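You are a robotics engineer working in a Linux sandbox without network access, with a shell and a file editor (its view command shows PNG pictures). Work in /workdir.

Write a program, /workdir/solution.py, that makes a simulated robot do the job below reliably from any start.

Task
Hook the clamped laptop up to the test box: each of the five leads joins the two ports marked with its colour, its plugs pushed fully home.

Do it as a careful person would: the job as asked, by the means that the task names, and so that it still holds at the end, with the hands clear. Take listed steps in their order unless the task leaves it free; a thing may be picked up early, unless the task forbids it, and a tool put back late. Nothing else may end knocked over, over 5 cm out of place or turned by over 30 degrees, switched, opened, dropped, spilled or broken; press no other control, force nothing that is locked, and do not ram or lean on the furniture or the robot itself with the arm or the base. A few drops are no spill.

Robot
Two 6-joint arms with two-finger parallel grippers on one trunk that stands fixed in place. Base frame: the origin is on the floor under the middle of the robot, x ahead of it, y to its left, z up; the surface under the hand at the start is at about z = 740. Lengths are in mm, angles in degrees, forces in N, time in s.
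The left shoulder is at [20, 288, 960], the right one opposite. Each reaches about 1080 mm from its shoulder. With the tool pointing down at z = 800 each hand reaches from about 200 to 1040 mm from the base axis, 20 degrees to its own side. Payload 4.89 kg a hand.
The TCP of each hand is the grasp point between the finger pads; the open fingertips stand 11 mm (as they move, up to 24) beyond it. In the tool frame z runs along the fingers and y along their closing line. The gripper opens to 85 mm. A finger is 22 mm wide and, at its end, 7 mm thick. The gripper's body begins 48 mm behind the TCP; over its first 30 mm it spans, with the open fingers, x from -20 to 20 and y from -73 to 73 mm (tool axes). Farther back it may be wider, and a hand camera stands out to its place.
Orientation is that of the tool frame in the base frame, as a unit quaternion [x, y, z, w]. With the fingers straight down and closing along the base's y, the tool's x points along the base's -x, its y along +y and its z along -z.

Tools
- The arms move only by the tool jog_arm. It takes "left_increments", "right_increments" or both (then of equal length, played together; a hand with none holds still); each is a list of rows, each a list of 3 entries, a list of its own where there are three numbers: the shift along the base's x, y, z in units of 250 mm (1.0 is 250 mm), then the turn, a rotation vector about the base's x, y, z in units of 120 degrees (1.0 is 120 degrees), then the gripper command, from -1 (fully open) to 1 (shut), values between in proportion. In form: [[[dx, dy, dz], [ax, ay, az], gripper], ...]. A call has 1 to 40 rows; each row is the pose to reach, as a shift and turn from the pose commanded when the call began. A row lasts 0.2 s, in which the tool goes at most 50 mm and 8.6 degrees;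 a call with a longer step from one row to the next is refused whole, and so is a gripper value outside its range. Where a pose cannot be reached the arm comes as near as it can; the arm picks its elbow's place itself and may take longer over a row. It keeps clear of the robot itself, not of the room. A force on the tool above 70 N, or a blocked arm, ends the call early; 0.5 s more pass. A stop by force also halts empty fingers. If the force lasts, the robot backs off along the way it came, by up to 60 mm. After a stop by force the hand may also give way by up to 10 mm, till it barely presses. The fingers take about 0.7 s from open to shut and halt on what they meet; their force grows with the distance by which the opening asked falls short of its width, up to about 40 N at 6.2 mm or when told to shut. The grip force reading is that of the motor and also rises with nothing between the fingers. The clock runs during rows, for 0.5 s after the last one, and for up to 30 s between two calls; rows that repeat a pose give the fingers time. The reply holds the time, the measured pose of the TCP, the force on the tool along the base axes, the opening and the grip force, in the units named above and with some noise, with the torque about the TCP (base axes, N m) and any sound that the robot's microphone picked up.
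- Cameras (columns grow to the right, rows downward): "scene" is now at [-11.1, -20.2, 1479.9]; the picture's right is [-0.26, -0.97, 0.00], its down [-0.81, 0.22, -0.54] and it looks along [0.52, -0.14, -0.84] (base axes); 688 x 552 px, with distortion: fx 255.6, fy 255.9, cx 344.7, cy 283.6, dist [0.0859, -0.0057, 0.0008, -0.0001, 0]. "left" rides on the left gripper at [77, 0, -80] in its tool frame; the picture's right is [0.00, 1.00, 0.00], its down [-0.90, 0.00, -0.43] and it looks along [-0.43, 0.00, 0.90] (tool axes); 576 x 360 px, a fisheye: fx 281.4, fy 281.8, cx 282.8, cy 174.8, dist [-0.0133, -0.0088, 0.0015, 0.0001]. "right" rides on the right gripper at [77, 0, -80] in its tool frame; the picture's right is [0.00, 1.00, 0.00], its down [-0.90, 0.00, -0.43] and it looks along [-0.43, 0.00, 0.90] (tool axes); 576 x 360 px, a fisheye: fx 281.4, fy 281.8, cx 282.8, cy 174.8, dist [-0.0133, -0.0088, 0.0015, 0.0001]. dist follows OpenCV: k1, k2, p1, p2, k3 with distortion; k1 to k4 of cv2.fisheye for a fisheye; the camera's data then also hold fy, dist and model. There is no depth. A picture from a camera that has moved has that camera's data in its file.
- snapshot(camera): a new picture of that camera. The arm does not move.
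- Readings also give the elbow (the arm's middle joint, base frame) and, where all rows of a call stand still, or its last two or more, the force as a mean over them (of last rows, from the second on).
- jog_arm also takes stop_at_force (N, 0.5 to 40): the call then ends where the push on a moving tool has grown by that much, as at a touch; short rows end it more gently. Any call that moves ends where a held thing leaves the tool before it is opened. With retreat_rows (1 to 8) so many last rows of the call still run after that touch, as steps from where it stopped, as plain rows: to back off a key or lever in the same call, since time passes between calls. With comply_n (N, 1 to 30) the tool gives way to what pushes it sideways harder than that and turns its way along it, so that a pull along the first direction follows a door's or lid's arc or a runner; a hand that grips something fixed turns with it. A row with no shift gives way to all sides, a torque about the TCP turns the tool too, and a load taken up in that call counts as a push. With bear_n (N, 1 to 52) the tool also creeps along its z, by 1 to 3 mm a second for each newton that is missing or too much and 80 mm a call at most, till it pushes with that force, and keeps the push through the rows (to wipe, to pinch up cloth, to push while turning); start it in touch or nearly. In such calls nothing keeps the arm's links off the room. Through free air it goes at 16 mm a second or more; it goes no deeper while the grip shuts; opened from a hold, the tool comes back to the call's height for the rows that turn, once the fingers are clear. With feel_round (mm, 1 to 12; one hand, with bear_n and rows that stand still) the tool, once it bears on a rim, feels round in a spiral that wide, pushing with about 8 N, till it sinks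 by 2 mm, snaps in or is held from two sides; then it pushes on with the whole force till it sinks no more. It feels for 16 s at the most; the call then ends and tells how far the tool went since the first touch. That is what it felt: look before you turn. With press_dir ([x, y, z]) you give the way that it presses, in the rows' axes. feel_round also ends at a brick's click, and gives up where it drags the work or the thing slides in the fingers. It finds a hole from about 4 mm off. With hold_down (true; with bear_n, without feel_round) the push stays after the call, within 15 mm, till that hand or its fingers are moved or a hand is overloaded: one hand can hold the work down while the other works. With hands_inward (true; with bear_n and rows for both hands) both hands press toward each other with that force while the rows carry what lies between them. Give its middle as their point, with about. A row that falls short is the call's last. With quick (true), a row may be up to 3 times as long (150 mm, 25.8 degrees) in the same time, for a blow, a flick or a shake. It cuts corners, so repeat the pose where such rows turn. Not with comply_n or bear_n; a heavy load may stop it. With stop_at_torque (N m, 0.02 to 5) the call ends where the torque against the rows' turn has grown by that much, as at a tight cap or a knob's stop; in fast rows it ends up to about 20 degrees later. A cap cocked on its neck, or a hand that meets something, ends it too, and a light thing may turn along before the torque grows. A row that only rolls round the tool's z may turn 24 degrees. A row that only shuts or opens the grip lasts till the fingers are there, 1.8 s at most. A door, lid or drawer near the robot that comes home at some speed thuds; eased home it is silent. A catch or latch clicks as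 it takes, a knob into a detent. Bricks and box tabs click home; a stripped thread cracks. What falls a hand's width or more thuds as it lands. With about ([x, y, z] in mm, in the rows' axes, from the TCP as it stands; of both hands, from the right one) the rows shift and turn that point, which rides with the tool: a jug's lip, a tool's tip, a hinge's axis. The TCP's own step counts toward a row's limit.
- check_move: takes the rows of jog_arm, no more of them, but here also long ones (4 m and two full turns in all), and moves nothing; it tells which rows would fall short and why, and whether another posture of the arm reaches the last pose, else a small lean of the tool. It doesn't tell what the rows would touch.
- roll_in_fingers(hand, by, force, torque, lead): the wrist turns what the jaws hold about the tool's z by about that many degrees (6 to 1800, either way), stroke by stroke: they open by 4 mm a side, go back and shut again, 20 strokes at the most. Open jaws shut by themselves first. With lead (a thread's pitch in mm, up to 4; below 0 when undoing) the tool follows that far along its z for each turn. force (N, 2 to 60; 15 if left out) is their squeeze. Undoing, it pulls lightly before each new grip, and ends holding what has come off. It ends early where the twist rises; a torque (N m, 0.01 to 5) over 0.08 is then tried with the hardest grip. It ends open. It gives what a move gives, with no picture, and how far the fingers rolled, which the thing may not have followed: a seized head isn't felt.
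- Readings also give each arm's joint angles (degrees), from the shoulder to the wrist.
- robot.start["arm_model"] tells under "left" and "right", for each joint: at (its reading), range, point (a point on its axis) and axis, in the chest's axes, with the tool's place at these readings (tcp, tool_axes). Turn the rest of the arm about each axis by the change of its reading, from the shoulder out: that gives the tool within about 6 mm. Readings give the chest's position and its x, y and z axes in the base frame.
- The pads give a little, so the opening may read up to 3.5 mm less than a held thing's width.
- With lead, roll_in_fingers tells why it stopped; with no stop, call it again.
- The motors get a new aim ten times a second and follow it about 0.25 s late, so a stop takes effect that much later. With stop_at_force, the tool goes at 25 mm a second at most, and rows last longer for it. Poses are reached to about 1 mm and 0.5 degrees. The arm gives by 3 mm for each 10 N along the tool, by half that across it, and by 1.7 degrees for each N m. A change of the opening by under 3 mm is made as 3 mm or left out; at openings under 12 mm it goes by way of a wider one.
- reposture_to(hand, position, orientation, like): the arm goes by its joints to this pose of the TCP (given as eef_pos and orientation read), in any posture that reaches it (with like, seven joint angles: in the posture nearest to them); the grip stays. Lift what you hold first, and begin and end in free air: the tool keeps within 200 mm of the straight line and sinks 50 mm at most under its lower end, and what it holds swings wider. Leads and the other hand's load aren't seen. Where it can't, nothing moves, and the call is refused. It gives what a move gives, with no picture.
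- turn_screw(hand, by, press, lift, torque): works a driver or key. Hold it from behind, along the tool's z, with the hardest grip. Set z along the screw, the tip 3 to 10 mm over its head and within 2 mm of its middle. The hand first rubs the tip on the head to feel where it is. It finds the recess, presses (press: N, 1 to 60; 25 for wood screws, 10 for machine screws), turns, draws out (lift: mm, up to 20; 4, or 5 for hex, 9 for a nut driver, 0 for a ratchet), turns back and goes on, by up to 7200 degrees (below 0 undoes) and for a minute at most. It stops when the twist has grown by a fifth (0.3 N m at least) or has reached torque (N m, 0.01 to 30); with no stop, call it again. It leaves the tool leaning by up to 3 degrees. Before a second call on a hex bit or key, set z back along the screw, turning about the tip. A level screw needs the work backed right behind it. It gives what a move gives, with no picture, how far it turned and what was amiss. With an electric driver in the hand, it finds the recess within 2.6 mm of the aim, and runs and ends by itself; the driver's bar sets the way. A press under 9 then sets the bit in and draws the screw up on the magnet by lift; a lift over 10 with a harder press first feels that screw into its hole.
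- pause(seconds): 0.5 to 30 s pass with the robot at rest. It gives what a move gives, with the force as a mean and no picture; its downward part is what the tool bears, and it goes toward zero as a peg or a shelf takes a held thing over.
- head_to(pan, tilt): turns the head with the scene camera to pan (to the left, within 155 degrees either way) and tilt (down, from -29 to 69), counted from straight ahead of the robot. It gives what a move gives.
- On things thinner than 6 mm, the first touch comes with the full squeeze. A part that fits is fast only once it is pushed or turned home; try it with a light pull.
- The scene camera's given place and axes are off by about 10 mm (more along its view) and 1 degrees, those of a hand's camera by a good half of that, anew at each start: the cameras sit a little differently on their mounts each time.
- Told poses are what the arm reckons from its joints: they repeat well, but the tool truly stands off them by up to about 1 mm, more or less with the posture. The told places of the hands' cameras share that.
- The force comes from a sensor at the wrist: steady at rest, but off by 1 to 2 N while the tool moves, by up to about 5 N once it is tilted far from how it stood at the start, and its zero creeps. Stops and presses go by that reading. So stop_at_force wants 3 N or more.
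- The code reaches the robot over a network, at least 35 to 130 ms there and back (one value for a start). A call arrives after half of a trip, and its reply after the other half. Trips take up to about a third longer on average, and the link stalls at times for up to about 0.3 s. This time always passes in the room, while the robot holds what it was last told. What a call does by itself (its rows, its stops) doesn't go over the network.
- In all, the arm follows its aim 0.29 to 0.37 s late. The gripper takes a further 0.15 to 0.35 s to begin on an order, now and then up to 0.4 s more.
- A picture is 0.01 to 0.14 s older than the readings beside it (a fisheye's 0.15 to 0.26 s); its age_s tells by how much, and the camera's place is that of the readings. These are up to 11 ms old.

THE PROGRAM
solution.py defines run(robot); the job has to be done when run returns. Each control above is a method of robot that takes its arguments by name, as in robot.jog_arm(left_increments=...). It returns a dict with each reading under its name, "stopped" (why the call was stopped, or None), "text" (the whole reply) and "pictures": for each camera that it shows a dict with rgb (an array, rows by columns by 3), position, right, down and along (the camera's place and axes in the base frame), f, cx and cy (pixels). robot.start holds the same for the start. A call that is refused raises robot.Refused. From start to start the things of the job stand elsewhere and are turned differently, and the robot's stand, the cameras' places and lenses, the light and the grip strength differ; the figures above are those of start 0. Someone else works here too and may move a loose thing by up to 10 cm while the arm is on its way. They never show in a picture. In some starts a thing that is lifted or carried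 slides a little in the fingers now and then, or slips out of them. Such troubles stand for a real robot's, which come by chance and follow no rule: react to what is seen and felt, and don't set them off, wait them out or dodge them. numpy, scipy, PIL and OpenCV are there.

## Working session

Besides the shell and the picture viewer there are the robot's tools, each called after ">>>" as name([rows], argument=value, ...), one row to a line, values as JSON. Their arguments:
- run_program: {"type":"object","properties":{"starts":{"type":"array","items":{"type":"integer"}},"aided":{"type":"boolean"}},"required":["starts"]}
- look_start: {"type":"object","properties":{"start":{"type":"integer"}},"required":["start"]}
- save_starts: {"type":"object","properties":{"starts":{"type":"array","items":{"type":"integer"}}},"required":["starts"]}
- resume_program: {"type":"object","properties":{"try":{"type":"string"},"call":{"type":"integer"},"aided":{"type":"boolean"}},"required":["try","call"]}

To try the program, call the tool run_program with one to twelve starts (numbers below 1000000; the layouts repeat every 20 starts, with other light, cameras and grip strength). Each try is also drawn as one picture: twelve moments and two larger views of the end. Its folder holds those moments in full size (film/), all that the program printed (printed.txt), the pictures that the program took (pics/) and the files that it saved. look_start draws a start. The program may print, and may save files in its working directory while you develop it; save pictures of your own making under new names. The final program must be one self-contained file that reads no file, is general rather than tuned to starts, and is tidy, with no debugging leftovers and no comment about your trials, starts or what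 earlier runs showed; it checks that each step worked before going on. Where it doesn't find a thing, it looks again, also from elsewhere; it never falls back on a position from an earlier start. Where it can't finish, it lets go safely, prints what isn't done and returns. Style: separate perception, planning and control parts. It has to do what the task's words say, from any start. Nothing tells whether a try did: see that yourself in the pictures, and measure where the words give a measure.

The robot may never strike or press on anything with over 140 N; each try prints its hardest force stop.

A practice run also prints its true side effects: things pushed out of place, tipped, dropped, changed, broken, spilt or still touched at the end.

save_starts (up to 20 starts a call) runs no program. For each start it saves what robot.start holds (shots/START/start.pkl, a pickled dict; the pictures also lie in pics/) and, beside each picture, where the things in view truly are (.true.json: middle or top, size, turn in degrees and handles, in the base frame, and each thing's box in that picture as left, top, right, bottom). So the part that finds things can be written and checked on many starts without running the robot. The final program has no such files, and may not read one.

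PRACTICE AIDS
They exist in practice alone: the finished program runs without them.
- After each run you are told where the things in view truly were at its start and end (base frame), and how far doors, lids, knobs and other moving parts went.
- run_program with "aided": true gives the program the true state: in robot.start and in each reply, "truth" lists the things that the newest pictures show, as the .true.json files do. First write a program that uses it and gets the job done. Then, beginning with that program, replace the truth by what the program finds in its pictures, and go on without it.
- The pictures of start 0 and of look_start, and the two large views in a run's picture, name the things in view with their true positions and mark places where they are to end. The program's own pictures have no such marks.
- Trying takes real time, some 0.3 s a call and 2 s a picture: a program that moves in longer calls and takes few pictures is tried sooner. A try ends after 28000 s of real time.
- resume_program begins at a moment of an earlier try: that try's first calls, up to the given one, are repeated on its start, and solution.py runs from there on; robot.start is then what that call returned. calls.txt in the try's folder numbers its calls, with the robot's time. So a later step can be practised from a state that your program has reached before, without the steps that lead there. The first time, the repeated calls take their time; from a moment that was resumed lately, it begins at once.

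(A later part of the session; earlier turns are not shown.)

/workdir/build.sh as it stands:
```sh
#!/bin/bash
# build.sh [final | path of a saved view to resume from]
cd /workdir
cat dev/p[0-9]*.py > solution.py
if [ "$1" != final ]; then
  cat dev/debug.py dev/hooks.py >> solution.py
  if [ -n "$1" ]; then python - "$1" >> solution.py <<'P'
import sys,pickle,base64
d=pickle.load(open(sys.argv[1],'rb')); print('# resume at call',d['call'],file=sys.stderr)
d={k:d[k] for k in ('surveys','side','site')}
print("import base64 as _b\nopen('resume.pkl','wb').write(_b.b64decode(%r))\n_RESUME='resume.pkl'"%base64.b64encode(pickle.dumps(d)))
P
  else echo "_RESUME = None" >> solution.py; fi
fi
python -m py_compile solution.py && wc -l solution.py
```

```bash
cd /workdir && cat dev/p3_table.py dev/p4_plan.py
```

```text
# ---- The table with its leads ------------------------------------------------

class Site:
    """The fixed things and the plugs already seated. Its frame lies on the table between the devices."""

    def __init__(self, survey, edge):
        self.survey, self.edge = survey, edge
        self.seated = set()
        left, right = (survey.frames[device].p for device in DEVICES)
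        heading = np.degrees(np.arctan2(right[0] - left[0], left[1] - right[1]))
        self.frame = Pose((left + right) / 2 - PORT_HEIGHT * UP, turn("z", heading))
        self.table_z = self.frame.p[2]

    @property
    def blocks(self):
        return ([block for device in DEVICES for block in device_blocks(device, self.survey.frames[device])]
                + [seated_block(lead, self.survey.port(device, lead)) for device, lead in self.seated])

    def open_ports(self, lead):
        return [device for device in DEVICES if (device, lead) not in self.seated]

    def clearance(self, points):
        return min(block.distance(points).min() for block in self.blocks)

    def in_sight(self, view, points):
        """Whether the picture shows each point, past the hand and the fixed things."""
        visible = view.sample(view.clear, points) > 0.5
        for block in self.blocks:
            visible &= ~block.hides(view.pose.p, points)
        return visible

    def on_table(self, points, margin=0.0):
        local = self.frame.local(points)
        return (local[..., 0] > margin - self.edge) & (np.abs(local[..., 1]) < TABLE_HALF_WIDTH - margin)


def find_plugs(view, lead, site, plane, xs, ys):
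    """The loose plugs of a lead that a picture shows in a patch of the table, best first."""
    def allowed(grid):
        return site.in_sight(view, grid) & site.on_table(grid, -20.0)

    fits = []
    for score, x, y, heading in spot_plugs(view, lead, plane, xs, ys, allowed):
        fit = fit_plug([view], lead, lying_pose(lead, x, y, heading, site.table_z), LYING_SPREAD, reach=4.0)
        fits.append(Fit(fit.pose, (score + fit.support) / 2))
    return sorted((fit for fit in fits if fit.support > 0.5), key=lambda fit: -fit.support)


def trace_cable(view, lead, pose, site, length=220.0):
    """Level frames along a lying plug's cable, TRACE_STEP apart, each facing the plug."""
    height = site.table_z + lead.cable / 2 + 1.0
    frame = (pose @ Pose([-lead.length - RELIEF_LENGTH, 0, 0])).levelled(height)
    ridge = cv2.GaussianBlur(view.likeness(lead) * view.clear, (0, 0),
                             1.5 * view.focal[0] / np.linalg.norm(frame.p - view.pose.p))
    bends = np.arange(-36.0, 36.1, 3.0)
    rays = -np.arange(3.0, 13.0)[:, None] * np.array([direction(bend) for bend in bends])[:, None]
    frames, last_seen = [], 0
    while len(frames) * TRACE_STEP < length and (len(frames) - last_seen) * TRACE_STEP < 24.0:
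        scores = view.sample(ridge, frame.apply(rays)).mean(1) - 0.1 * (bends / 30.0) ** 2
        frame = frame @ Pose(R=turn("z", bends[scores.argmax()])) @ Pose([-TRACE_STEP, 0, 0])
        frames.append(frame)
        if view.sample(ridge, frame.p[None, None])[0, 0] > 0.4 and site.in_sight(view, frame.p[None, None])[0, 0]:
            last_seen = len(frames)
    return frames[:last_seen]


@dataclass
class Litter:
    """The points of the table that leads cover, the area of each, and whose they are."""
    points: np.ndarray
    owners: np.ndarray
    area: float

    def of(self, leads):
        keep = np.isin(self.owners, [LEADS.index(lead) for lead in leads])
        return Litter(self.points[keep], self.owners[keep], self.area)

    def without(self, view, lead, pose, trace):
        """What is left when a plug and its traced cable are taken away."""
        own = np.zeros(view.size[::-1], np.uint8)
        parts = [pose.apply(part) for part in plug_parts(lead)[:2]]
        parts += [frame.apply(box_corners((-TRACE_STEP, 2 * TRACE_STEP), (-4, 4), (0,))) for frame in trace]
        for part in parts:
            cv2.fillConvexPoly(own, cv2.convexHull(np.round(view.project(part)).astype(np.int32)), 1)
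        if not len(self.points):
            return self
        covered = view.sample(cv2.dilate(own, np.ones((5, 5))), self.points[:, None])[:, 0] > 0
        keep = ~(covered & np.isin(self.owners, [LEADS.index(lead), LEADS.index(BLACK)]))
        return Litter(self.points[keep], self.owners[keep], self.area)


def find_litter(view, site, plane, xs, ys):
    grid = plane_grid(plane.shifted(3.0 * UP), xs, ys)
    layers = np.array([view.sample(view.likeness(lead), grid) * (0.9 if lead is BLACK else 1.0) for lead in LEADS])
    taken = (layers.max(0) > 0.6) & site.in_sight(view, grid) & site.on_table(grid, 8.0)
    return Litter(grid[taken], layers.argmax(0)[taken], (xs[1] - xs[0]) ** 2)


def find_held(view, lead, expected):
    """The plug between the fingers, and whether it has slid from where it is expected."""
    steady = fit_plug([view], lead, expected, HELD_SPREAD, reach=4.0)
    loose = [fit_plug([view], lead, expected.nudged([x, 0, z, 0, pitch, 0]), SLID_SPREAD, reach=8.0)
             for x, z, pitch in ((0, 0, 0), (0, -4, 0), (-5, 0, 0), (0, 2, -15))]
    best = max(loose, key=lambda fit: fit.support)
    return (best, True) if best.support > steady.support + 0.15 else (steady, False)


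def seated_gap(view, lead, port):
    """Gap between a port and the body of the plug in it, or None if it shows no plug."""
    fits = [fit_plug([view], lead, port @ Pose([-gap, 0, 0]), SEATED_SPREAD, reach=4.0) for gap in (0, 5, 10)]
    best = max(fits, key=lambda fit: fit.support)
    return -port.local(best.pose.p)[0] if best.support > 0.45 else None


# =============================================================================
# Planning
# =============================================================================

def tool_axes(heading, lean, roll=0.0):
    """Fingers down, tipped forward by lean and sideways by roll; the camera is behind them."""
    return turn("zxy", heading, roll, -lean) @ FINGERS_DOWN


def viewpoint(blocks, target, distance, axes, margin=15.0):
    """Tool pose that aims the open hand's camera at a point, backed off till the hand is clear."""
    sight = axes @ turn("y", -CAMERA_TILT) @ UP
    tool = Pose(target - distance * sight - axes @ CAMERA_IN_TOOL, axes)
    while min(block.distance(tool.apply(hand_points(FULL_OPENING))).min() for block in blocks) < margin:
        tool = tool.shifted(-5.0 * sight)
    return tool


@dataclass
class Grasp:
    """A way to pinch a lead, back mm behind the front of the plug's body.

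    Only a firm grasp will do for plugging in; the others serve to tug the plug elsewhere.
    """
    tool: Pose
    opening: float
    back: float
    is_firm: bool
    cost: float


def pinch_pose(point, axes, opening, floor):
    """Tool pose with the pads' middle line through a point and the fingertips down on the floor."""
    height = floor - (hand_points(opening) @ axes[2]).min()
    return Pose(point + axes[:, 2] * (height - point[2]) / axes[2, 2], axes)


def litter_under(tool, opening, litter):
    """Area of the litter that the fingers would land on or sweep up."""
    local = tool.local(litter.points)
    along = np.clip((PAD_HALF_WIDTH + 2.0 - np.abs(local[:, 0])) / 2.0, 0, 1)
    across = np.clip((opening / 2 + PAD_THICKNESS + 1.0 - np.abs(local[:, 1])) / 1.5, 0, 1)
    return litter.area * float(along @ across)


def best_pinch(places, thickness, gaps, tilt, litter, site):
    """The cheapest pinch with one tilt of the hand among (back, frame) places, or None."""
    flip, lean, roll = tilt
    grasps = []
    for (back, frame), gap in product(places, gaps):
        opening = thickness + 2 * gap
        tool = pinch_pose(frame.p, tool_axes(frame.heading + flip, lean, roll), opening, site.table_z)
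        cost = LITTER_COST * litter_under(tool, opening, litter) + 12.0 / gap + 0.3 * abs(back - places[0][0])
        grasps.append(Grasp(tool, opening, back, False, cost))
    return next((grasp for grasp in sorted(grasps, key=lambda grasp: grasp.cost)
                 if site.clearance(grasp.tool.apply(hand_points(grasp.opening))) > 2.0), None)


def firm_grasps(lead, pose, litter, site):
    """Grasps by the flanks that leave the front of the plug free."""
    places = [(back, pose @ Pose([-back, 0, 0])) for back in (15.5, 18.0, 21.0, 24.0)]
    grasps = []
    for lean, roll in ((GRASP_LEAN, 0), (GRASP_LEAN, 5), (GRASP_LEAN, -5), (GRASP_LEAN + 10, 0)):
        grasp = best_pinch(places, lead.width, (7.0, 5.0, 3.5, 2.3), (0, lean, roll), litter, site)
        if grasp:
            grasps.append(replace(grasp, is_firm=True, cost=grasp.cost + abs(roll) + 0.5 * (lean - GRASP_LEAN)))
    return sorted(grasps, key=lambda grasp: grasp.cost)


def tugging_grasps(lead, pose, trace, litter, site):
    """Pinches on the plug's body or along its cable, with the hand tilted any way that holds."""
    body = [(back, pose @ Pose([-back, 0, 0])) for back in (16.0, 22.0, 10.0)]
    cable = [(lead.length + RELIEF_LENGTH + TRACE_STEP * (i + 1), frame) for i, frame in enumerate(trace)
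             if i % 2 and site.on_table(frame.p, 25.0)]
    grip_height = lead.height / 2 - 1.0 if lead.is_round else lead.height - 4.0
    grasps = []
    for flip, lean in ((0, 0), (0, 25), (0, -20), (180, 0)):
        options = [(body, lead.width, [gap for gap in (7.0, 4.0, 2.3) if grip_height
                                       > (lead.width + gap + PAD_THICKNESS) * np.sin(np.radians(abs(roll)))], roll)
                   for roll in (0, -10, 10, -17, 17)]
        options += [(cable[i:i + 3], lead.cable, (8.0, 5.0), 0) for i in range(0, len(cable), 3)]
        for places, thickness, gaps, roll in options:
            grasp = best_pinch(places, thickness, gaps, (flip, lean, roll), litter, site)
            if grasp:
                extra = 0.15 * grasp.back + 0.4 * abs(roll) + 0.2 * abs(lean) + 0.04 * flip
                grasps.append(replace(grasp, cost=grasp.cost + extra))
    return grasps


def free_shifts(lead, pose, tool, litter, site, pull=None):
    """Level shifts that bring a plug on the table to a free spot, best first.

    tool is the hand that holds it. If it holds the cable, it can only go about the way of pull.
    """
    others = litter.of([other for other in LEADS if other is not lead])
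    tree = cKDTree(np.vstack([others.points, site.frame.p]))
    anchors = [site.survey.port(device, lead).p for device in DEVICES if (device, lead) in site.seated]
    spine = pose.apply([[x, 0, 0] for x in (lead.tip_length, -6, -16, -26)])
    hand = pinch_pose(spine[2], tool_axes(pose.heading, GRASP_LEAN), 30.0, site.table_z).apply(hand_points(30.0))
    carried = np.vstack([tool.apply(hand_points(10.0)), spine]) + TUG_LIFT * UP
    tightest = min(site.clearance(carried) - 0.5, 8.0)
    ranked = []
    for distance, heading in product((45, 70, 95, 120, 150, 190), range(0, 360, 20)):
        shift = distance * direction(heading)
        if pull is not None and shift @ pull < 0.25 * distance or not site.on_table(spine + shift, 50.0).all():
            continue
        room = tree.query(spine[1:] + shift)[0].min() - lead.width / 2
        cost = 0.05 * distance + max(28.0 - room, 0.0) + 0.3 * max(NEAREST_EASY_X - (spine[2] + shift)[0], 0.0)
        cost += sum(0.5 * max(np.linalg.norm(spine[2] + shift - anchor) - SLACK_RADIUS, 0.0) for anchor in anchors)
        ranked.append((cost, shift))
    return (shift for _, shift in sorted(ranked, key=lambda entry: entry[0])
            if site.clearance(hand + shift) > 15.0 and site.frame.local(spine + shift)[:, 0].max() < -55.0
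            and all(site.clearance(carried + share * shift) > tightest for share in (0.1, 0.25, 0.5, 0.75, 1.0)))


@dataclass
class Move:
    """A loose plug and the device that it is to go to."""
    lead: Lead
    pose: Pose
    device: Device
    cost: float


def pick_device(site, lead, pose, twin):
    """The device that leaves the lead without a loop: the left one for its left plug."""
    free = site.open_ports(lead)
    if len(free) == 1:
        return free[0]
    is_left = pose.local(twin.p)[1] < 0 if twin else site.frame.local(pose.p)[1] > 0
    return LAPTOP if is_left else BOX


def rank_moves(view, site, plugs, litter):
    """Costs for the loose plugs: begun leads and plugs near the ports go first, covered ones later."""
    moves = []
    for lead, fits in plugs.items():
        movable = litter.of([other for other in plugs if other is not lead])
        for fit in fits:
            grasps = firm_grasps(lead, fit.pose, movable.without(view, lead, fit.pose, []), site)
            twin = next((other.pose for other in fits if other is not fit), None)
            cost = -0.1 * site.frame.local(body_middle(lead, fit.pose))[0] + 20.0 * len(site.open_ports(lead))
            cost += min(0.2 * grasps[0].cost, 20.0) if grasps else 2.0
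            moves.append(Move(lead, fit.pose, pick_device(site, lead, fit.pose, twin), cost))
    return moves


def squared_hold(held):
    """A plug's frame in the tool once the pads have centred it and turned it parallel."""
    ahead = held.R[:, 0] * [1, 0, 1] / np.linalg.norm(held.R[::2, 0])
    return Pose(held.p * [1, 0, 1], np.column_stack([ahead, [0, 1, 0], np.cross(ahead, [0, 1, 0])]))


def upright_hold(lead, held):
    """A plug's frame in the tool; a round plug's roll is chosen to keep the hand upright."""
    if not lead.is_round:
        return held
    ahead = held.R[:, 0]
    up = np.cross(ahead, [0.0, 1.0, 0.0])
    up /= np.linalg.norm(up)
    return Pose(held.p, np.column_stack([ahead, np.cross(up, ahead), up]))


def insertion_pose(lead, port, held, depth, shift=(0.0, 0.0)):
    """Tool pose that puts the held plug's tip that deep into the port."""
    return port @ Pose([depth - lead.tip_length, *shift]) @ held.inverse()
```

```bash
cd /workdir && cat dev/p5_control.py dev/p6_job.py
```

```text
# =============================================================================
# Control
# =============================================================================

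class Setback(Exception):
    """A step did not work; the job goes on from a fresh look."""


class Hand:
    """One arm with its gripper and camera. aim is the pose last commanded."""

    def __init__(self, robot, side):
        self.robot, self.side = robot, side
        self.sign = 1.0 if side == "left" else -1.0
        self.reading = robot.start
        self.aim = self.pose
        self.asked = FULL_OPENING
        self.survey = None

    def _read(self, name):
        return np.array(self.reading[f"{self.side}_{name}"], float)

    @property
    def pose(self):
        return Pose(self._read("eef_pos"), Rotation.from_quat(self._read("orientation")).as_matrix())

    @property
    def opening(self):
        return float(self._read("opening"))

    @property
    def force(self):
        return self._read("mean force" if f"{self.side}_mean force" in self.reading else "force")

    @property
    def heard_snap(self):
        return any(line.startswith("heard") and ("snap" in line or "click" in line)
                   for line in self.reading["text"].splitlines())

    def _split(self, axes):
        """An orientation as a heading within this wrist's range and a tilt."""
        _, _, z, w = Rotation.from_matrix(axes @ FINGERS_DOWN).as_quat()
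        middle = -35.0 * self.sign
        heading = middle + wrap(2 * np.degrees(np.arctan2(z, w)) - middle)
        return np.r_[heading, to_rotvec(turn("z", -heading) @ axes @ FINGERS_DOWN)]

    def _path(self, start, goal, step, angle):
        first, last = self._split(start.R), self._split(goal.R)
        swing = abs(last[0] - first[0]) + np.linalg.norm(last[1:] - first[1:])
        count = int(np.ceil(max(np.linalg.norm(goal.p - start.p) / step, swing / angle, 1)))
        poses = []
        for share in np.arange(1, count + 1) / count:
            heading, *tilt = first + share * (last - first)
            poses.append(Pose(start.p + share * (goal.p - start.p), turn("z", heading) @ from_rotvec(tilt) @ FINGERS_DOWN))
        return poses

    def _rows(self, poses):
        grip = 1.0 - 2.0 * self.asked / FULL_OPENING
        rows = [[((pose.p - self.aim.p) / 250).tolist(), (to_rotvec(pose.R @ self.aim.R.T) / 120).tolist(), grip]
                for pose in poses]
        return {f"{self.side}_increments": rows}

    def move(self, *goals, opening=None, step=40.0, angle=8.0, rest=0, **options):
        """Goes through the poses along straight lines. Returns False if something stopped it."""
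        if opening is not None:
            self.asked = float(np.clip(opening, 0.0, FULL_OPENING))
        poses = [self.aim]
        for goal in goals:
            poses += self._path(poses[-1], goal, step, angle) + [goal]
        poses = poses[1:-1] + poses[-1:] * rest
        while poses:
            count = next((i for i, pose in enumerate(poses[:40])
                          if np.linalg.norm(to_rotvec(pose.R @ self.aim.R.T)) > 165), 40)
            batch, poses = poses[:count], poses[count:]
            self.reading = self.robot.jog_arm(**self._rows(batch), **options)
            self.aim = batch[-1]
            if self.reading["stopped"]:
                self.aim = self.pose
                return False
        return True

    def reaches(self, *goals):
        poses = [self.aim]
        for goal in goals:
            poses += self._path(poses[-1], goal, 400.0, 60.0)
        return "fall short" not in self.robot.check_move(**self._rows(poses[1:]))["text"]

    def route(self, goal, height):
        """Up to the height, across and down to the goal."""
        top = max(height, min(self.aim.p[2], goal.p[2]))
        first, last = (pose.shifted(max(top - pose.p[2], 0.0) * UP) for pose in (self.aim, goal))
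        return [first] * bool(self.aim.p[2] < top - 1) + [last] * bool(goal.p[2] < top - 1) + [goal]

    def glide(self, *goals, rest=3, exact=True, **options):
        """A move through free air that has to arrive."""
        if not self.move(*goals, rest=rest, **options):
            raise Setback(f"the {self.side} hand was stopped: {self.reading['stopped']}")
        miss = self.aim.offset_to(self.pose)
        if exact and rest and (np.linalg.norm(miss[:3]) > 4.0 or np.linalg.norm(miss[3:]) > 3.0):
            self.aim = self.pose
            raise Setback(f"the {self.side} hand fell short")
        if rest >= 2:
            self.aim = self.aim.nudged(0.4 * miss)

        self.move(self.aim, opening=opening, rest=1)

    def look(self):
        picture = self.robot.snapshot(camera=self.side)["pictures"][self.side]
        return View(picture, self.survey.mount, self.pose, self.opening)


class Job:
    """The whole task, step by step."""

    def __init__(self, robot):
        self.robot = robot
        self.hands = [Hand(robot, "left"), Hand(robot, "right")]
        self.active = None
        self.site = None
        self.litter = None
        self.middle = np.array([600.0, 0.0, NOMINAL_TABLE_Z])
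        self.attempts = []
        self.tugs = dict.fromkeys(LEADS, 0)

    # ---- Getting about ----

    def route(self, hand, goal):
        return hand.route(goal, self.middle[2] + TRAVEL_HEIGHT)

    def park(self, hand):
        place = [480.0, self.middle[1] / 2 + hand.sign * 490.0, self.middle[2] + 290.0]
        hand.glide(*self.route(hand, Pose(place, FINGERS_DOWN)), opening=FULL_OPENING, rest=0)

    def use(self, hand):
        if self.active not in (None, hand):
            self.park(self.active)
        self.active = hand

    def look_from(self, hand, tools):
        """A picture from the first of the tool poses that the arm can take."""
        self.use(hand)
        tool = next((tool for tool in tools if hand.reaches(*self.route(hand, tool))), None)
        if tool is None:
            raise Setback(f"the {hand.side} hand cannot get to its viewpoint")
        hand.glide(*self.route(hand, tool), opening=FULL_OPENING)
        return hand.look()

    def look_down(self, hand, target, distance, headings):
        return self.look_from(hand, (viewpoint(self.site.blocks, target, distance, tool_axes(heading, -CAMERA_TILT))
                                     for heading in headings))

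    # ---- Finding the ports ----

    def find_devices(self):
        for hand in self.hands:
            self.park(hand)
        for pan, tilt in ((0, 52), (-15, 58), (15, 58), (0, 40)):
            self.robot.head_to(pan=pan, tilt=tilt)
            view = View(self.robot.snapshot(camera="scene")["pictures"]["scene"])
            frames = {device: find_device(view, device) for device in DEVICES}
            if all(frames.values()):
                middle = Pose((frames[LAPTOP].p + frames[BOX].p) / 2, frames[BOX].R)
                self.middle = middle.p - PORT_HEIGHT * UP
                return frames, find_table_edge(view, middle)
        raise Setback("the laptop and the box were not both found")

    def survey_ports(self, hand, frames):
        self.use(hand)
        survey = hand.survey = Survey(frames)
        for device in DEVICES:
            for distance, heading, lean, roll in SURVEY_VIEWS:
                if survey.seen(device) < 4:
                    frame = survey.frames[device]
                    blocks = [block for other in DEVICES for block in device_blocks(other, survey.frames[other])]
                    tool = viewpoint(blocks, frame.p, distance, tool_axes(frame.heading + heading, lean, roll),
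                                     15.0 if survey.seen(device) > 1 else 30.0)
                    hand.glide(*([tool] if survey.seen(device) else self.route(hand, tool)))
                    survey.add(hand.look(), device)
            if survey.seen(device) < 3:
                raise Setback(f"the ports of the {device.name} were not made out")

    def prepare(self):
        frames, edge = self.find_devices()
        for hand in self.hands[::-1]:
            self.survey_ports(hand, frames)
            frames = hand.survey.frames
        self.site = Site(self.hands[0].survey, edge)

    # ---- Choosing a plug ----

    def tries_at(self, lead, pose):
        return sum(other is lead and np.linalg.norm(place - pose.p) < 15.0 for other, place in self.attempts)

    def choose(self):
        site = self.site
        xs, ys = np.arange(-400.0, 150.0, 2.0), np.arange(-560.0, 560.0, 2.0)
        for x, y in OVERVIEW_PLACES:
            view = self.look_down(self.active, site.frame.apply([x, y, 0]), 385.0, [0.0, -30.0, 30.0])
            plugs = {lead: find_plugs(view, lead, site, site.frame, xs, ys)[:len(site.open_ports(lead))]
                     for lead in LEADS if site.open_ports(lead)}
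            self.litter = find_litter(view, site, site.frame, xs, ys)
            moves = rank_moves(view, site, plugs, self.litter)
            if moves:
                return min(moves, key=lambda move: move.cost + 15.0 * self.tries_at(move.lead, move.pose))
        raise Setback("no loose plug was found")

    def hand_for(self, move):
        """The hand whose wrist suits the plug's heading, unless only the other one reaches it."""
        heading, side = move.pose.heading, self.site.frame.local(move.pose.p)[1]
        liking = side / 600.0 - np.sin(np.radians(heading))
        hands = sorted(self.hands, key=lambda hand: -hand.sign * liking)
        tool = pinch_pose(body_middle(move.lead, move.pose), tool_axes(heading, GRASP_LEAN), 30.0, self.site.table_z)
        for hand in hands:
            self.use(hand)
            if hand.reaches(*self.route(hand, tool)):
                return hand
        return hands[self.tries_at(move.lead, move.pose) % 2]

    # ---- Taking it ----

    def examine(self, hand, lead, pose):
        """A look straight down on the plug. Returns the picture and the plug's frame."""
        span = np.arange(-130.0, 130.0, 2.0)
        for _ in range(3):
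            target = pose.apply([-lead.length, 0, 0])
            view = self.look_down(hand, target, 185.0, [share * pose.heading for share in (1.0, 0.7, 0.4, 0.0)])
            fits = find_plugs(view, lead, self.site, Pose([*target[:2], self.site.table_z]), span, span)
            if not fits:
                break
            last, pose = pose, min(fits, key=lambda fit: np.linalg.norm(fit.pose.p - pose.p)).pose
            if np.linalg.norm(pose.p - last.p) < 30.0:
                return view, pose
        raise Setback(f"the {lead.name} plug is not where it was seen")

    def pick_grasp(self, hand, lead, pose, view):
        """The cheapest grasp that the arm can reach; tugging gets dearer each time."""
        site = self.site
        trace = trace_cable(view, lead, pose, site)
        litter = find_litter(view, site, pose.levelled(site.table_z), np.arange(-200.0, 30.0), np.arange(-140.0, 140.0))
        litter = litter.without(view, lead, pose, trace)
        firm = firm_grasps(lead, pose, litter, site)
        tug_cost = TUG_COST * (1 + self.tugs[lead])
        if firm and firm[0].cost < tug_cost and hand.reaches(*self.route(hand, firm[0].tool)):
            return firm[0]
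        grasps = firm + [replace(grasp, cost=grasp.cost + tug_cost)
                         for grasp in tugging_grasps(lead, pose, trace, litter, site)]
        for grasp in sorted(grasps, key=lambda grasp: grasp.cost):
            if hand.reaches(*self.route(hand, grasp.tool)):
                return grasp
        raise Setback(f"the {lead.name} plug cannot be grasped where it lies")

    def hover_over(self, hand, grasp, opening):
        above = grasp.tool.shifted(45.0 * UP)
        hand.glide(*hand.route(above, min(hand.aim.p[2], self.site.table_z + TRAVEL_HEIGHT)), opening=opening)

    def pinch(self, hand, grasp):
        """Comes down to a touch and shuts the fingers. Returns how far above the table they stopped."""
        hand.move(grasp.tool.shifted(22.0 * UP), grasp.tool.shifted(-2.5 * UP), opening=grasp.opening,
                  step=4.0, stop_at_force=4.0)
        height = hand.pose.p[2] - grasp.tool.p[2]
        hand.set_grip(0.0)
        return height

    def take(self, hand, lead, pose, view, grasp):
        """Picks the plug up by its flanks. Returns its frame in the tool and whether the hold is true."""
        self.hover_over(hand, grasp, grasp.opening + 14.0)
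        fit = fit_plug([view, hand.look()], lead, pose, (3, 3, 2, 10, 4, 6), reach=5.0)
        if fit.support < 0.45:
            raise Setback(f"the {lead.name} plug has moved")
        change = fit.pose.levelled(0.0) @ pose.levelled(0.0).inverse()
        height = self.pinch(hand, replace(grasp, tool=change @ grasp.tool))
        misfit = hand.opening - lead.width
        if not -3.5 < misfit < 2.5:
            raise Setback(f"the fingers did not close on the {lead.name} plug")
        held = hand.pose.inverse() @ fit.pose
        return squared_hold(held), misfit < 0.9 and height < fit.pose.p[2] - self.site.table_z - 2.0

    def tug(self, hand, lead, pose, grasp):
        """Drags a plug that cannot be grasped firmly where it lies to a free spot."""
        self.tugs[lead] += 1
        by_cable = grasp.back > lead.length
        pull = np.array([0.0, 1.0, 0.0]) @ grasp.tool.R.T @ turn("z", 90).T if by_cable else None
        if by_cable:
            pull *= np.sign(pull @ (grasp.tool.p - pose.p))
        shift = next(free_shifts(lead, pose, grasp.tool, self.litter, self.site, pull), None)
        if shift is None:
            raise Setback(f"there is no room to move the {lead.name} plug to")
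        self.hover_over(hand, grasp, grasp.opening)
        self.pinch(hand, grasp)
        if hand.opening < 1.5:
            raise Setback(f"the fingers missed the {lead.name} lead")
        self.set_down(hand, hand.aim.shifted(shift), TUG_LIFT)

    def set_down(self, hand, tool, lift):
        """Takes what is held to a tool pose on the table, at a height of lift, and lets go of it."""
        start = hand.aim.shifted(max(tool.p[2] + lift - hand.aim.p[2], 0.0) * UP)
        hand.move(start, tool.shifted(lift * UP), step=14.0, angle=5.0)
        hand.move(hand.aim.shifted((1.5 - lift) * UP), step=5.0, stop_at_force=5.0)
        hand.set_grip(hand.opening + 10.0)
        hand.move(hand.aim.shifted(50.0 * UP), step=20.0)

    def lay_aside(self, hand, lead, held):
        """Lays a plug that sits badly in the fingers on a free spot, to be picked up afresh."""
        site = self.site
        plug = hand.aim @ held
        middle = site.frame.local(body_middle(lead, plug))
        x, y, _ = site.frame.apply([min(middle[0], -110.0), middle[1], 0])
        lying = lying_pose(lead, x, y, plug.heading, site.table_z)
        tool = lying @ held.inverse()
        shift = next(free_shifts(lead, lying, tool, self.litter, site), np.zeros(3))
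        self.set_down(hand, tool.shifted(shift), max(hand.aim.p[2] - tool.p[2], TUG_LIFT))

    # ---- Plugging it in ----

    def bring(self, hand, lead, device, held):
        """Carries the plug to its port. Returns how it sits in the fingers by then."""
        port = hand.survey.port(device, lead)
        hover = insertion_pose(lead, port, held, -35.0, (0.0, CARRY_HEIGHT - PORT_HEIGHT))
        lifted = hand.aim.shifted((hover.p[2] - hand.aim.p[2]) * UP)
        room = min(-70.0 - self.site.frame.local(lifted.p)[0], 0.0)
        hand.glide(lifted, lifted.shifted(room * port.R[:, 0]), step=18.0, rest=0, exact=False)
        hand.glide(hover, insertion_pose(lead, port, held, -14.0), step=24.0, angle=5.5)
        view = hand.look()
        fit, has_slid = find_held(view, lead, view.tool @ held)
        if hand.opening < lead.width - 3.5:
            raise Setback(f"the {lead.name} plug has slipped out")
        is_true = fit.support > 0.55 and hand.opening < lead.width + 0.9
        return upright_hold(lead, view.tool.inverse() @ fit.pose), is_true

    def push(self, hand, port, deepest):
        """Pushes toward the port in short steps. Returns "home", "blocked" at the rim or "stuck" inside."""
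        start, idle, ahead = hand.aim, hand.force, port.R[:, 0]
        asked, gone, touch, outcome = 2.5, 0.0, None, None
        while outcome is None:
            asked += 3.0
            hand.move(start.shifted(asked * ahead), step=1.5, rest=2)
            last, gone, force = gone, (hand.pose.p - start.p) @ ahead, (idle - hand.force) @ ahead
            if touch is None and force > 3.0:
                touch = gone
            if hand.heard_snap:
                hand.move(start.shifted((asked + 2.0) * ahead), step=1.0, rest=1)
                outcome = "home"
            elif force > 13.0 and gone - last < 0.45 and gone - touch < 0.9 and gone < deepest - 4.0:
                outcome = "blocked"
            elif force > MAX_PUSH or gone > deepest + 3.0 or hand.reading["stopped"]:
                outcome = "stuck"
        hand.move(start.shifted(((hand.pose.p - start.p) @ ahead + 0.3) * ahead), step=4.0)
        return outcome

    def release_at(self, hand, lead, port):
        """Lets go of a plug in its port. Returns the gap that is left, or None if it fell out."""
        hand.set_grip(lead.width + 9.0)
        hand.glide(hand.aim.shifted(42.0 * UP - 6.0 * port.R[:, 0]), step=14.0)
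        return seated_gap(hand.look(), lead, port)

    def press_home(self, hand, lead, port, gap):
        """Shuts the fingers behind the body of a plug that is part way in, and pushes on its back."""
        plug = port @ Pose([-gap, 0, 0])
        behind = plug.apply([-lead.length - PAD_HALF_WIDTH - 1.5, 0, finger_reach(10.0) - 7.0])
        tool = Pose(behind, tool_axes(port.heading, 0.0))
        hand.glide(*hand.route(tool, tool.p[2] + 45.0), opening=lead.width + 9.0, step=15.0)
        hand.set_grip(0.0)
        outcome = self.push(hand, port, gap + 2.0)
        return outcome, self.release_at(hand, lead, port)

    def plug_in(self, hand, lead, device, held):
        port = hand.survey.port(device, lead)
        for shift in ENTRY_SHIFTS:
            hand.glide(insertion_pose(lead, port, held, -3.0, shift), step=6.0, angle=2.0, rest=2)
            outcome = self.push(hand, port, lead.tip_length + 3.0)
            if outcome != "blocked":
                break
        else:
            hand.move(insertion_pose(lead, port, held, -25.0, (0, 25.0)), step=10.0)
            self.lay_aside(hand, lead, held)
            raise Setback(f"the {lead.name} plug did not go into the {device.name}")
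        gap = self.release_at(hand, lead, port)
        if gap is not None and (outcome != "home" or gap > HOME_GAP):
            outcome, gap = self.press_home(hand, lead, port, max(gap, 0.0))
        if gap is None and outcome != "home":
            raise Setback(f"the {lead.name} plug did not stay in the {device.name}")
        self.site.seated.add((device, lead))

    def let_go(self, hand):
        """Opens the fingers low over the table if they are shut, and lifts the hand clear."""
        if hand.asked == 0.0:
            if hand.opening > 1.5 and hand.aim.p[2] > self.site.table_z + 45.0:
                room = min(-110.0 - self.site.frame.local(hand.aim.p)[0], 0.0)
                tool = hand.aim.shifted(room * self.site.frame.R[:, 0])
                lift = tool.p[2] - self.site.table_z - 27.0
                self.set_down(hand, tool.shifted(-lift * UP), lift)
            else:
                hand.set_grip(hand.opening + 10.0)
        hand.move(hand.aim.shifted(max(self.middle[2] + TRAVEL_HEIGHT - hand.aim.p[2], 0.0) * UP), step=25.0)

    def connect_next(self):
        move = self.choose()
        lead, hand = move.lead, self.hand_for(move)
        self.attempts.append((lead, move.pose.p))
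        view, pose = self.examine(hand, lead, move.pose)
        grasp = self.pick_grasp(hand, lead, pose, view)
        if not grasp.is_firm:
            return self.tug(hand, lead, pose, grasp)
        held, is_true = self.take(hand, lead, pose, view, grasp)
        if is_true:
            held, is_true = self.bring(hand, lead, move.device, held)
        if not is_true:
            return self.lay_aside(hand, lead, held)
        self.plug_in(hand, lead, move.device, held)

    def run(self):
        self.prepare()
        self.work()

    def work(self):
        for _ in range(MAX_TURNS):
            if len(self.site.seated) == 2 * len(LEADS):
                break
            try:
                self.connect_next()
            except Setback as setback:
                print("Setback:", setback)
                self.let_go(self.active)
        self.park(self.active)
        print("seated", len(self.site.seated))


def run(robot):
    Job(robot).run()
```

```bash
cd /workdir && cat dev/debug.py dev/hooks.py dev/lib.py tmp/sv.py
```

```text
# ======== development logging ========
import pickle as _pk, os as _os, time as _time, traceback as _tb
np.set_printoptions(precision=1, suppress=True, linewidth=200)
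_N = [0]; _CALL = [0]; _TAG = ['']; _JOB = [None]; _TRUTH = [None]
def _f(x):
    if isinstance(x, Pose):
        return f"{x.p}{Rotation.from_matrix(x.R).as_euler('ZYX', degrees=True)}"
    if isinstance(x, Fit): return f"Fit({_f(x.pose)} {x.support:.2f})"
    if isinstance(x, (Lead, Device)): return x.name
    if isinstance(x, Hand): return x.side
    if isinstance(x, View): return f"v{getattr(x, 'n', '?')}"
    if isinstance(x, (list, tuple)): return '[' + ', '.join(_f(a) for a in x) + ']'
    if isinstance(x, float): return f"{x:.2f}"
    if isinstance(x, np.ndarray): return str(x).replace('\n', '') if x.size < 13 else f'<{len(x)}>'
    if hasattr(x, '__dataclass_fields__'): return type(x).__name__ + '(' + ' '.join(_f(getattr(x, k)) for k in x.__dataclass_fields__) + ')'
    if isinstance(x, (Site, Survey, Job, dict)): return '.'
    return str(x)
class _Spy:
    def __init__(s, r): s._r = r; s.start = r.start; s.Refused = r.Refused
    def __getattr__(s, k):
        fn = getattr(s._r, k)
        def call(**kw):
            _CALL[0] += 1
            r = fn(**kw)
            if 'truth' in r: _TRUTH[0] = r['truth']
            known = ('time_s', 'left', 'right', 'chest', 'head', 'every row')
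            if k == 'jog_arm':
                extra = [l[:110] for l in r['text'].split('\n') if l and not l.startswith(known) and 'changed by as much' not in l]
                if extra: print(f'      #{_CALL[0]}', extra)
            if k == 'check_move' and 'short' in r['text']: print('      check:', r['text'][:220])
            return r
        return call
def _wrap(owner, name, show=True, args=True):
    fn = owner[name] if isinstance(owner, dict) else getattr(owner, name)
    def w(*a, **k):
        old = _TAG[0]
        if not isinstance(owner, dict):
            _TAG[0] = name
            if args: print(f'#{_CALL[0]} {name}', ' '.join(_f(x) for x in a[1:]))
        try: r = fn(*a, **k)
        finally: _TAG[0] = old
        if show and r is not None: print(f'   {name}', ' '.join(_f(x) for x in a[:2] if isinstance(x, (View, Lead))), '->', _f(r))
        return r
    if isinstance(owner, dict): owner[name] = w
    else: setattr(owner, name, w)
_look = Hand.look
def _look2(s):
    v = _look(s); v.n = _N[0]; _N[0] += 1
    p = dict(v.picture); p['rgb'] = cv2.imencode('.png', p['rgb'])[1].tobytes()
    j = _JOB[0]
    st = None if j.site is None else (j.site.edge, [(d.name, l.name) for d, l in j.site.seated])
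    sv = {h.side: (h.survey.mount, {d.name: (f.p, f.R) for d, f in h.survey.frames.items()}, {d.name: m for d, m in h.survey.mismatch.items()}) for h in j.hands if h.survey}
    _pk.dump(dict(tag=_TAG[0], side=s.side, pic=p, mount=s.survey.mount, tool=(v.tool.p, v.tool.R), opening=v.opening, site=st, surveys=sv, call=_CALL[0], truth=_TRUTH[0]), open(f'v{v.n:03d}.pkl', 'wb'))
    return v
Hand.look = _look2
_move = Hand.move
def _move2(s, *g, **k):
    r = _move(s, *g, **k)
    if _TAG[0] in _VERBOSE: print(f'      #{_CALL[0]} to {g[-1].p} at {s.pose.p} F {s.force} M {s._read("moment").round(2).tolist()} op {s.opening} {s._read("gripper_force")}', '' if r else 'STOP')
    return r
Hand.move = _move2
_rank = rank_moves
def rank_moves(*a, **k):
    r = _rank(*a, **k)
    print('   ranks', _f(a[0]), ' '.join(f'{m.lead.name}({m.pose.p[0]:.0f},{m.pose.p[1]:.0f},{m.pose.heading:.0f})={m.cost:.0f}' for m in r))
    return r
def _restore(job, path):
    d = _pk.load(open(path, 'rb')); D = {x.name: x for x in DEVICES}; L = {x.name: x for x in LEADS}
    for h in job.hands:
        m, fr, mm = d['surveys'][h.side]
        h.survey = Survey({D[k]: Pose(*v) for k, v in fr.items()}); h.survey.mount = m; h.survey.mismatch = {D[k]: v for k, v in mm.items()}
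        if h.side == d['side']: job.active = h
    job.site = Site(job.hands[0].survey, d['site'][0]); job.site.seated = {(D[a], L[b]) for a, b in d['site'][1]}
    job.middle = job.site.frame.p
def run(robot):
    job = _JOB[0] = Job(_Spy(robot))
    t = _time.process_time()
    try:
        if _RESUME:
            _restore(job, _RESUME); job.work()
        else: job.run()
    except Exception: print(_tb.format_exc())
    print('sim time', job.active.reading['time_s'], 'cpu', round(_time.process_time() - t), 'calls', _CALL[0], 'views', _N[0])
    try:
        job.look_down(job.active, job.site.frame.apply([-85, 0, 0]), 385.0, [0.0]); job.park(job.active)
    except Exception: print(_tb.format_exc())
_VERBOSE = ('pinch', 'push', 'set_down', 'bring')
for _n in ('find_held', 'seated_gap'): _wrap(globals(), _n)
for _n in ('survey_ports', 'choose', 'hand_for', 'examine', 'pick_grasp', 'pinch', 'take', 'tug', 'set_down', 'lay_aside', 'bring', 'push', 'press_home', 'plug_in', 'let_go'):
    _wrap(Job, _n, args=_n not in ('push', 'hand_for', 'examine', 'pick_grasp', 'pinch', 'take'))
_fh = find_held
def find_held(view, lead, expected):
    a = fit_plug([view], lead, expected, HELD_SPREAD, reach=4.0); r = _fh(view, lead, expected)
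    j = _JOB[0]; port = min((j.active.survey.port(d, lead) for d in DEVICES), key=lambda p: np.linalg.norm(p.p - expected.p))
    h = measure_hole(view, port, lead, 1.2, 1.6)
    print('   held: steady', expected.offset_to(a.pose), round(a.support, 2), 'chosen', expected.offset_to(r[0].pose), 'SLID' if r[1] else '', 'hole', h and port.local(h.p)[1:].round(2).tolist())
    return r
_prep = Job.prepare
def _prep2(s):
    _prep(s)
    for h in s.hands: print(h.side, 'mount', h.survey.mount.round(2).tolist(), [_f(f) for f in h.survey.frames.values()], 'err', round(h.survey.error, 2), [''.join(l.name[0] if l is not BLACK else 'k' for l in h.survey.order(d)) for d in DEVICES], 'edge', s.site.edge)
Job.prepare = _prep2
import glob, os, pickle, sys
_d=os.path.dirname(os.path.abspath(__file__))
exec(compile(''.join(open(f).read() for f in sorted(glob.glob(_d+'/p[0-9]*.py'))),'all','exec'))
np.set_printoptions(precision=2,suppress=True,linewidth=180)
def tool_of(r,side): return Pose(r[side+'_eef_pos'],Rotation.from_quat(r[side+'_orientation']).as_matrix())
DN={x.name:x for x in DEVICES}; LN={x.name:x for x in LEADS}
def rundir(r):
    return r if os.path.isdir(str(r)) else sorted(glob.glob(f'/workdir/runs/{int(r):03d}_*'))[0]
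def load(run,n):
    d=pickle.load(open(f'{rundir(run)}/v{n:03d}.pkl','rb')); p=dict(d['pic'])
    p['rgb']=cv2.imdecode(np.frombuffer(p['rgb'],'u1'),1)
    v=View(p,d['mount'],Pose(*d['tool']),d['opening']); v.n=n; v.d=d; v.tag=d['tag']; v.side=d['side']
    sv={}
    for side,(m,fr,mm) in d['surveys'].items():
        s=sv[side]=Survey({DN[k]:Pose(*x) for k,x in fr.items()}); s.mount=m; s.mismatch={DN[k]:x for k,x in mm.items()}
    v.survey=sv[d['side']]
    if d['site']:
        v.site=Site(sv['left'],d['site'][0]); v.site.seated={(DN[a],LN[b]) for a,b in d['site'][1]}
    return v
def nviews(run): return len(glob.glob(rundir(run)+'/v[0-9]*.pkl'))
def fp(x): return f"{x.p}{Rotation.from_matrix(x.R).as_euler('ZYX', degrees=True)}"
def montage(ims,cols,path='/workdir/tmp/a.png'):
    ims=list(ims)
    while len(ims)%cols: ims.append(ims[0]*0)
    cv2.imwrite(path,np.vstack([np.hstack(ims[i:i+cols]) for i in range(0,len(ims),cols)]))
def bgr(v,gain=130): return np.clip(v.rgb[...,::-1]*gain,0,255).astype('u1')
def label(im,t):
    im=np.ascontiguousarray(im); cv2.putText(im,t,(5,16),0,.5,(0,255,255),1); return im
def draw(view,lead,pose,sc=4,half=50,gain=130):
    pts,n=plug_outline(view,lead,pose); px=view.project(pose.apply(pts)); off,sure=find_edges(view,lead,px,n,2.5)
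    c=np.clip(view.project(body_middle(lead,pose)).round().astype(int),0,view.size-1)
    im=np.pad(bgr(view,gain),((half,half),(half,half),(0,0)))[c[1]:c[1]+2*half,c[0]:c[0]+2*half]
    im=cv2.resize(im,None,fx=sc,fy=sc,interpolation=cv2.INTER_CUBIC)
    for p,o,s,nn in zip(px,off,sure,n):
        q=((p-c+half+.5)*sc).astype(int); cv2.circle(im,tuple(q),1,(255,255,255),-1)
        if s>.3: q=((p+o*nn-c+half+.5)*sc).astype(int); cv2.circle(im,tuple(q),1,(255,0,255),-1)
    return np.ascontiguousarray(im[::-1,::-1])
# sv.py run cols scale [crop] idx...   idx may be run:idx
import sys; sys.path.insert(0,'/workdir/dev')
from lib import *
run,cols,sc=sys.argv[1],int(sys.argv[2]),float(sys.argv[3]); a=sys.argv[4:]
crop=a and a[0]=='crop'
if crop: a=a[1:]
ims=[]
for x in a:
    r,i=(x.split(':') if ':' in x else (run,x)); i=int(i)
    v=load(r,i if i>=0 else nviews(r)+i); im=bgr(v)[::-1,::-1]
    if crop: im=im[40:220,190:400]
    ims.append(label(cv2.resize(im,None,fx=sc,fy=sc,interpolation=cv2.INTER_CUBIC),f'{r}:{v.n} {v.tag} {v.side}'))
montage(ims,cols)
```

```bash
cd /workdir && ./build.sh
```

```text
1549 solution.py
```

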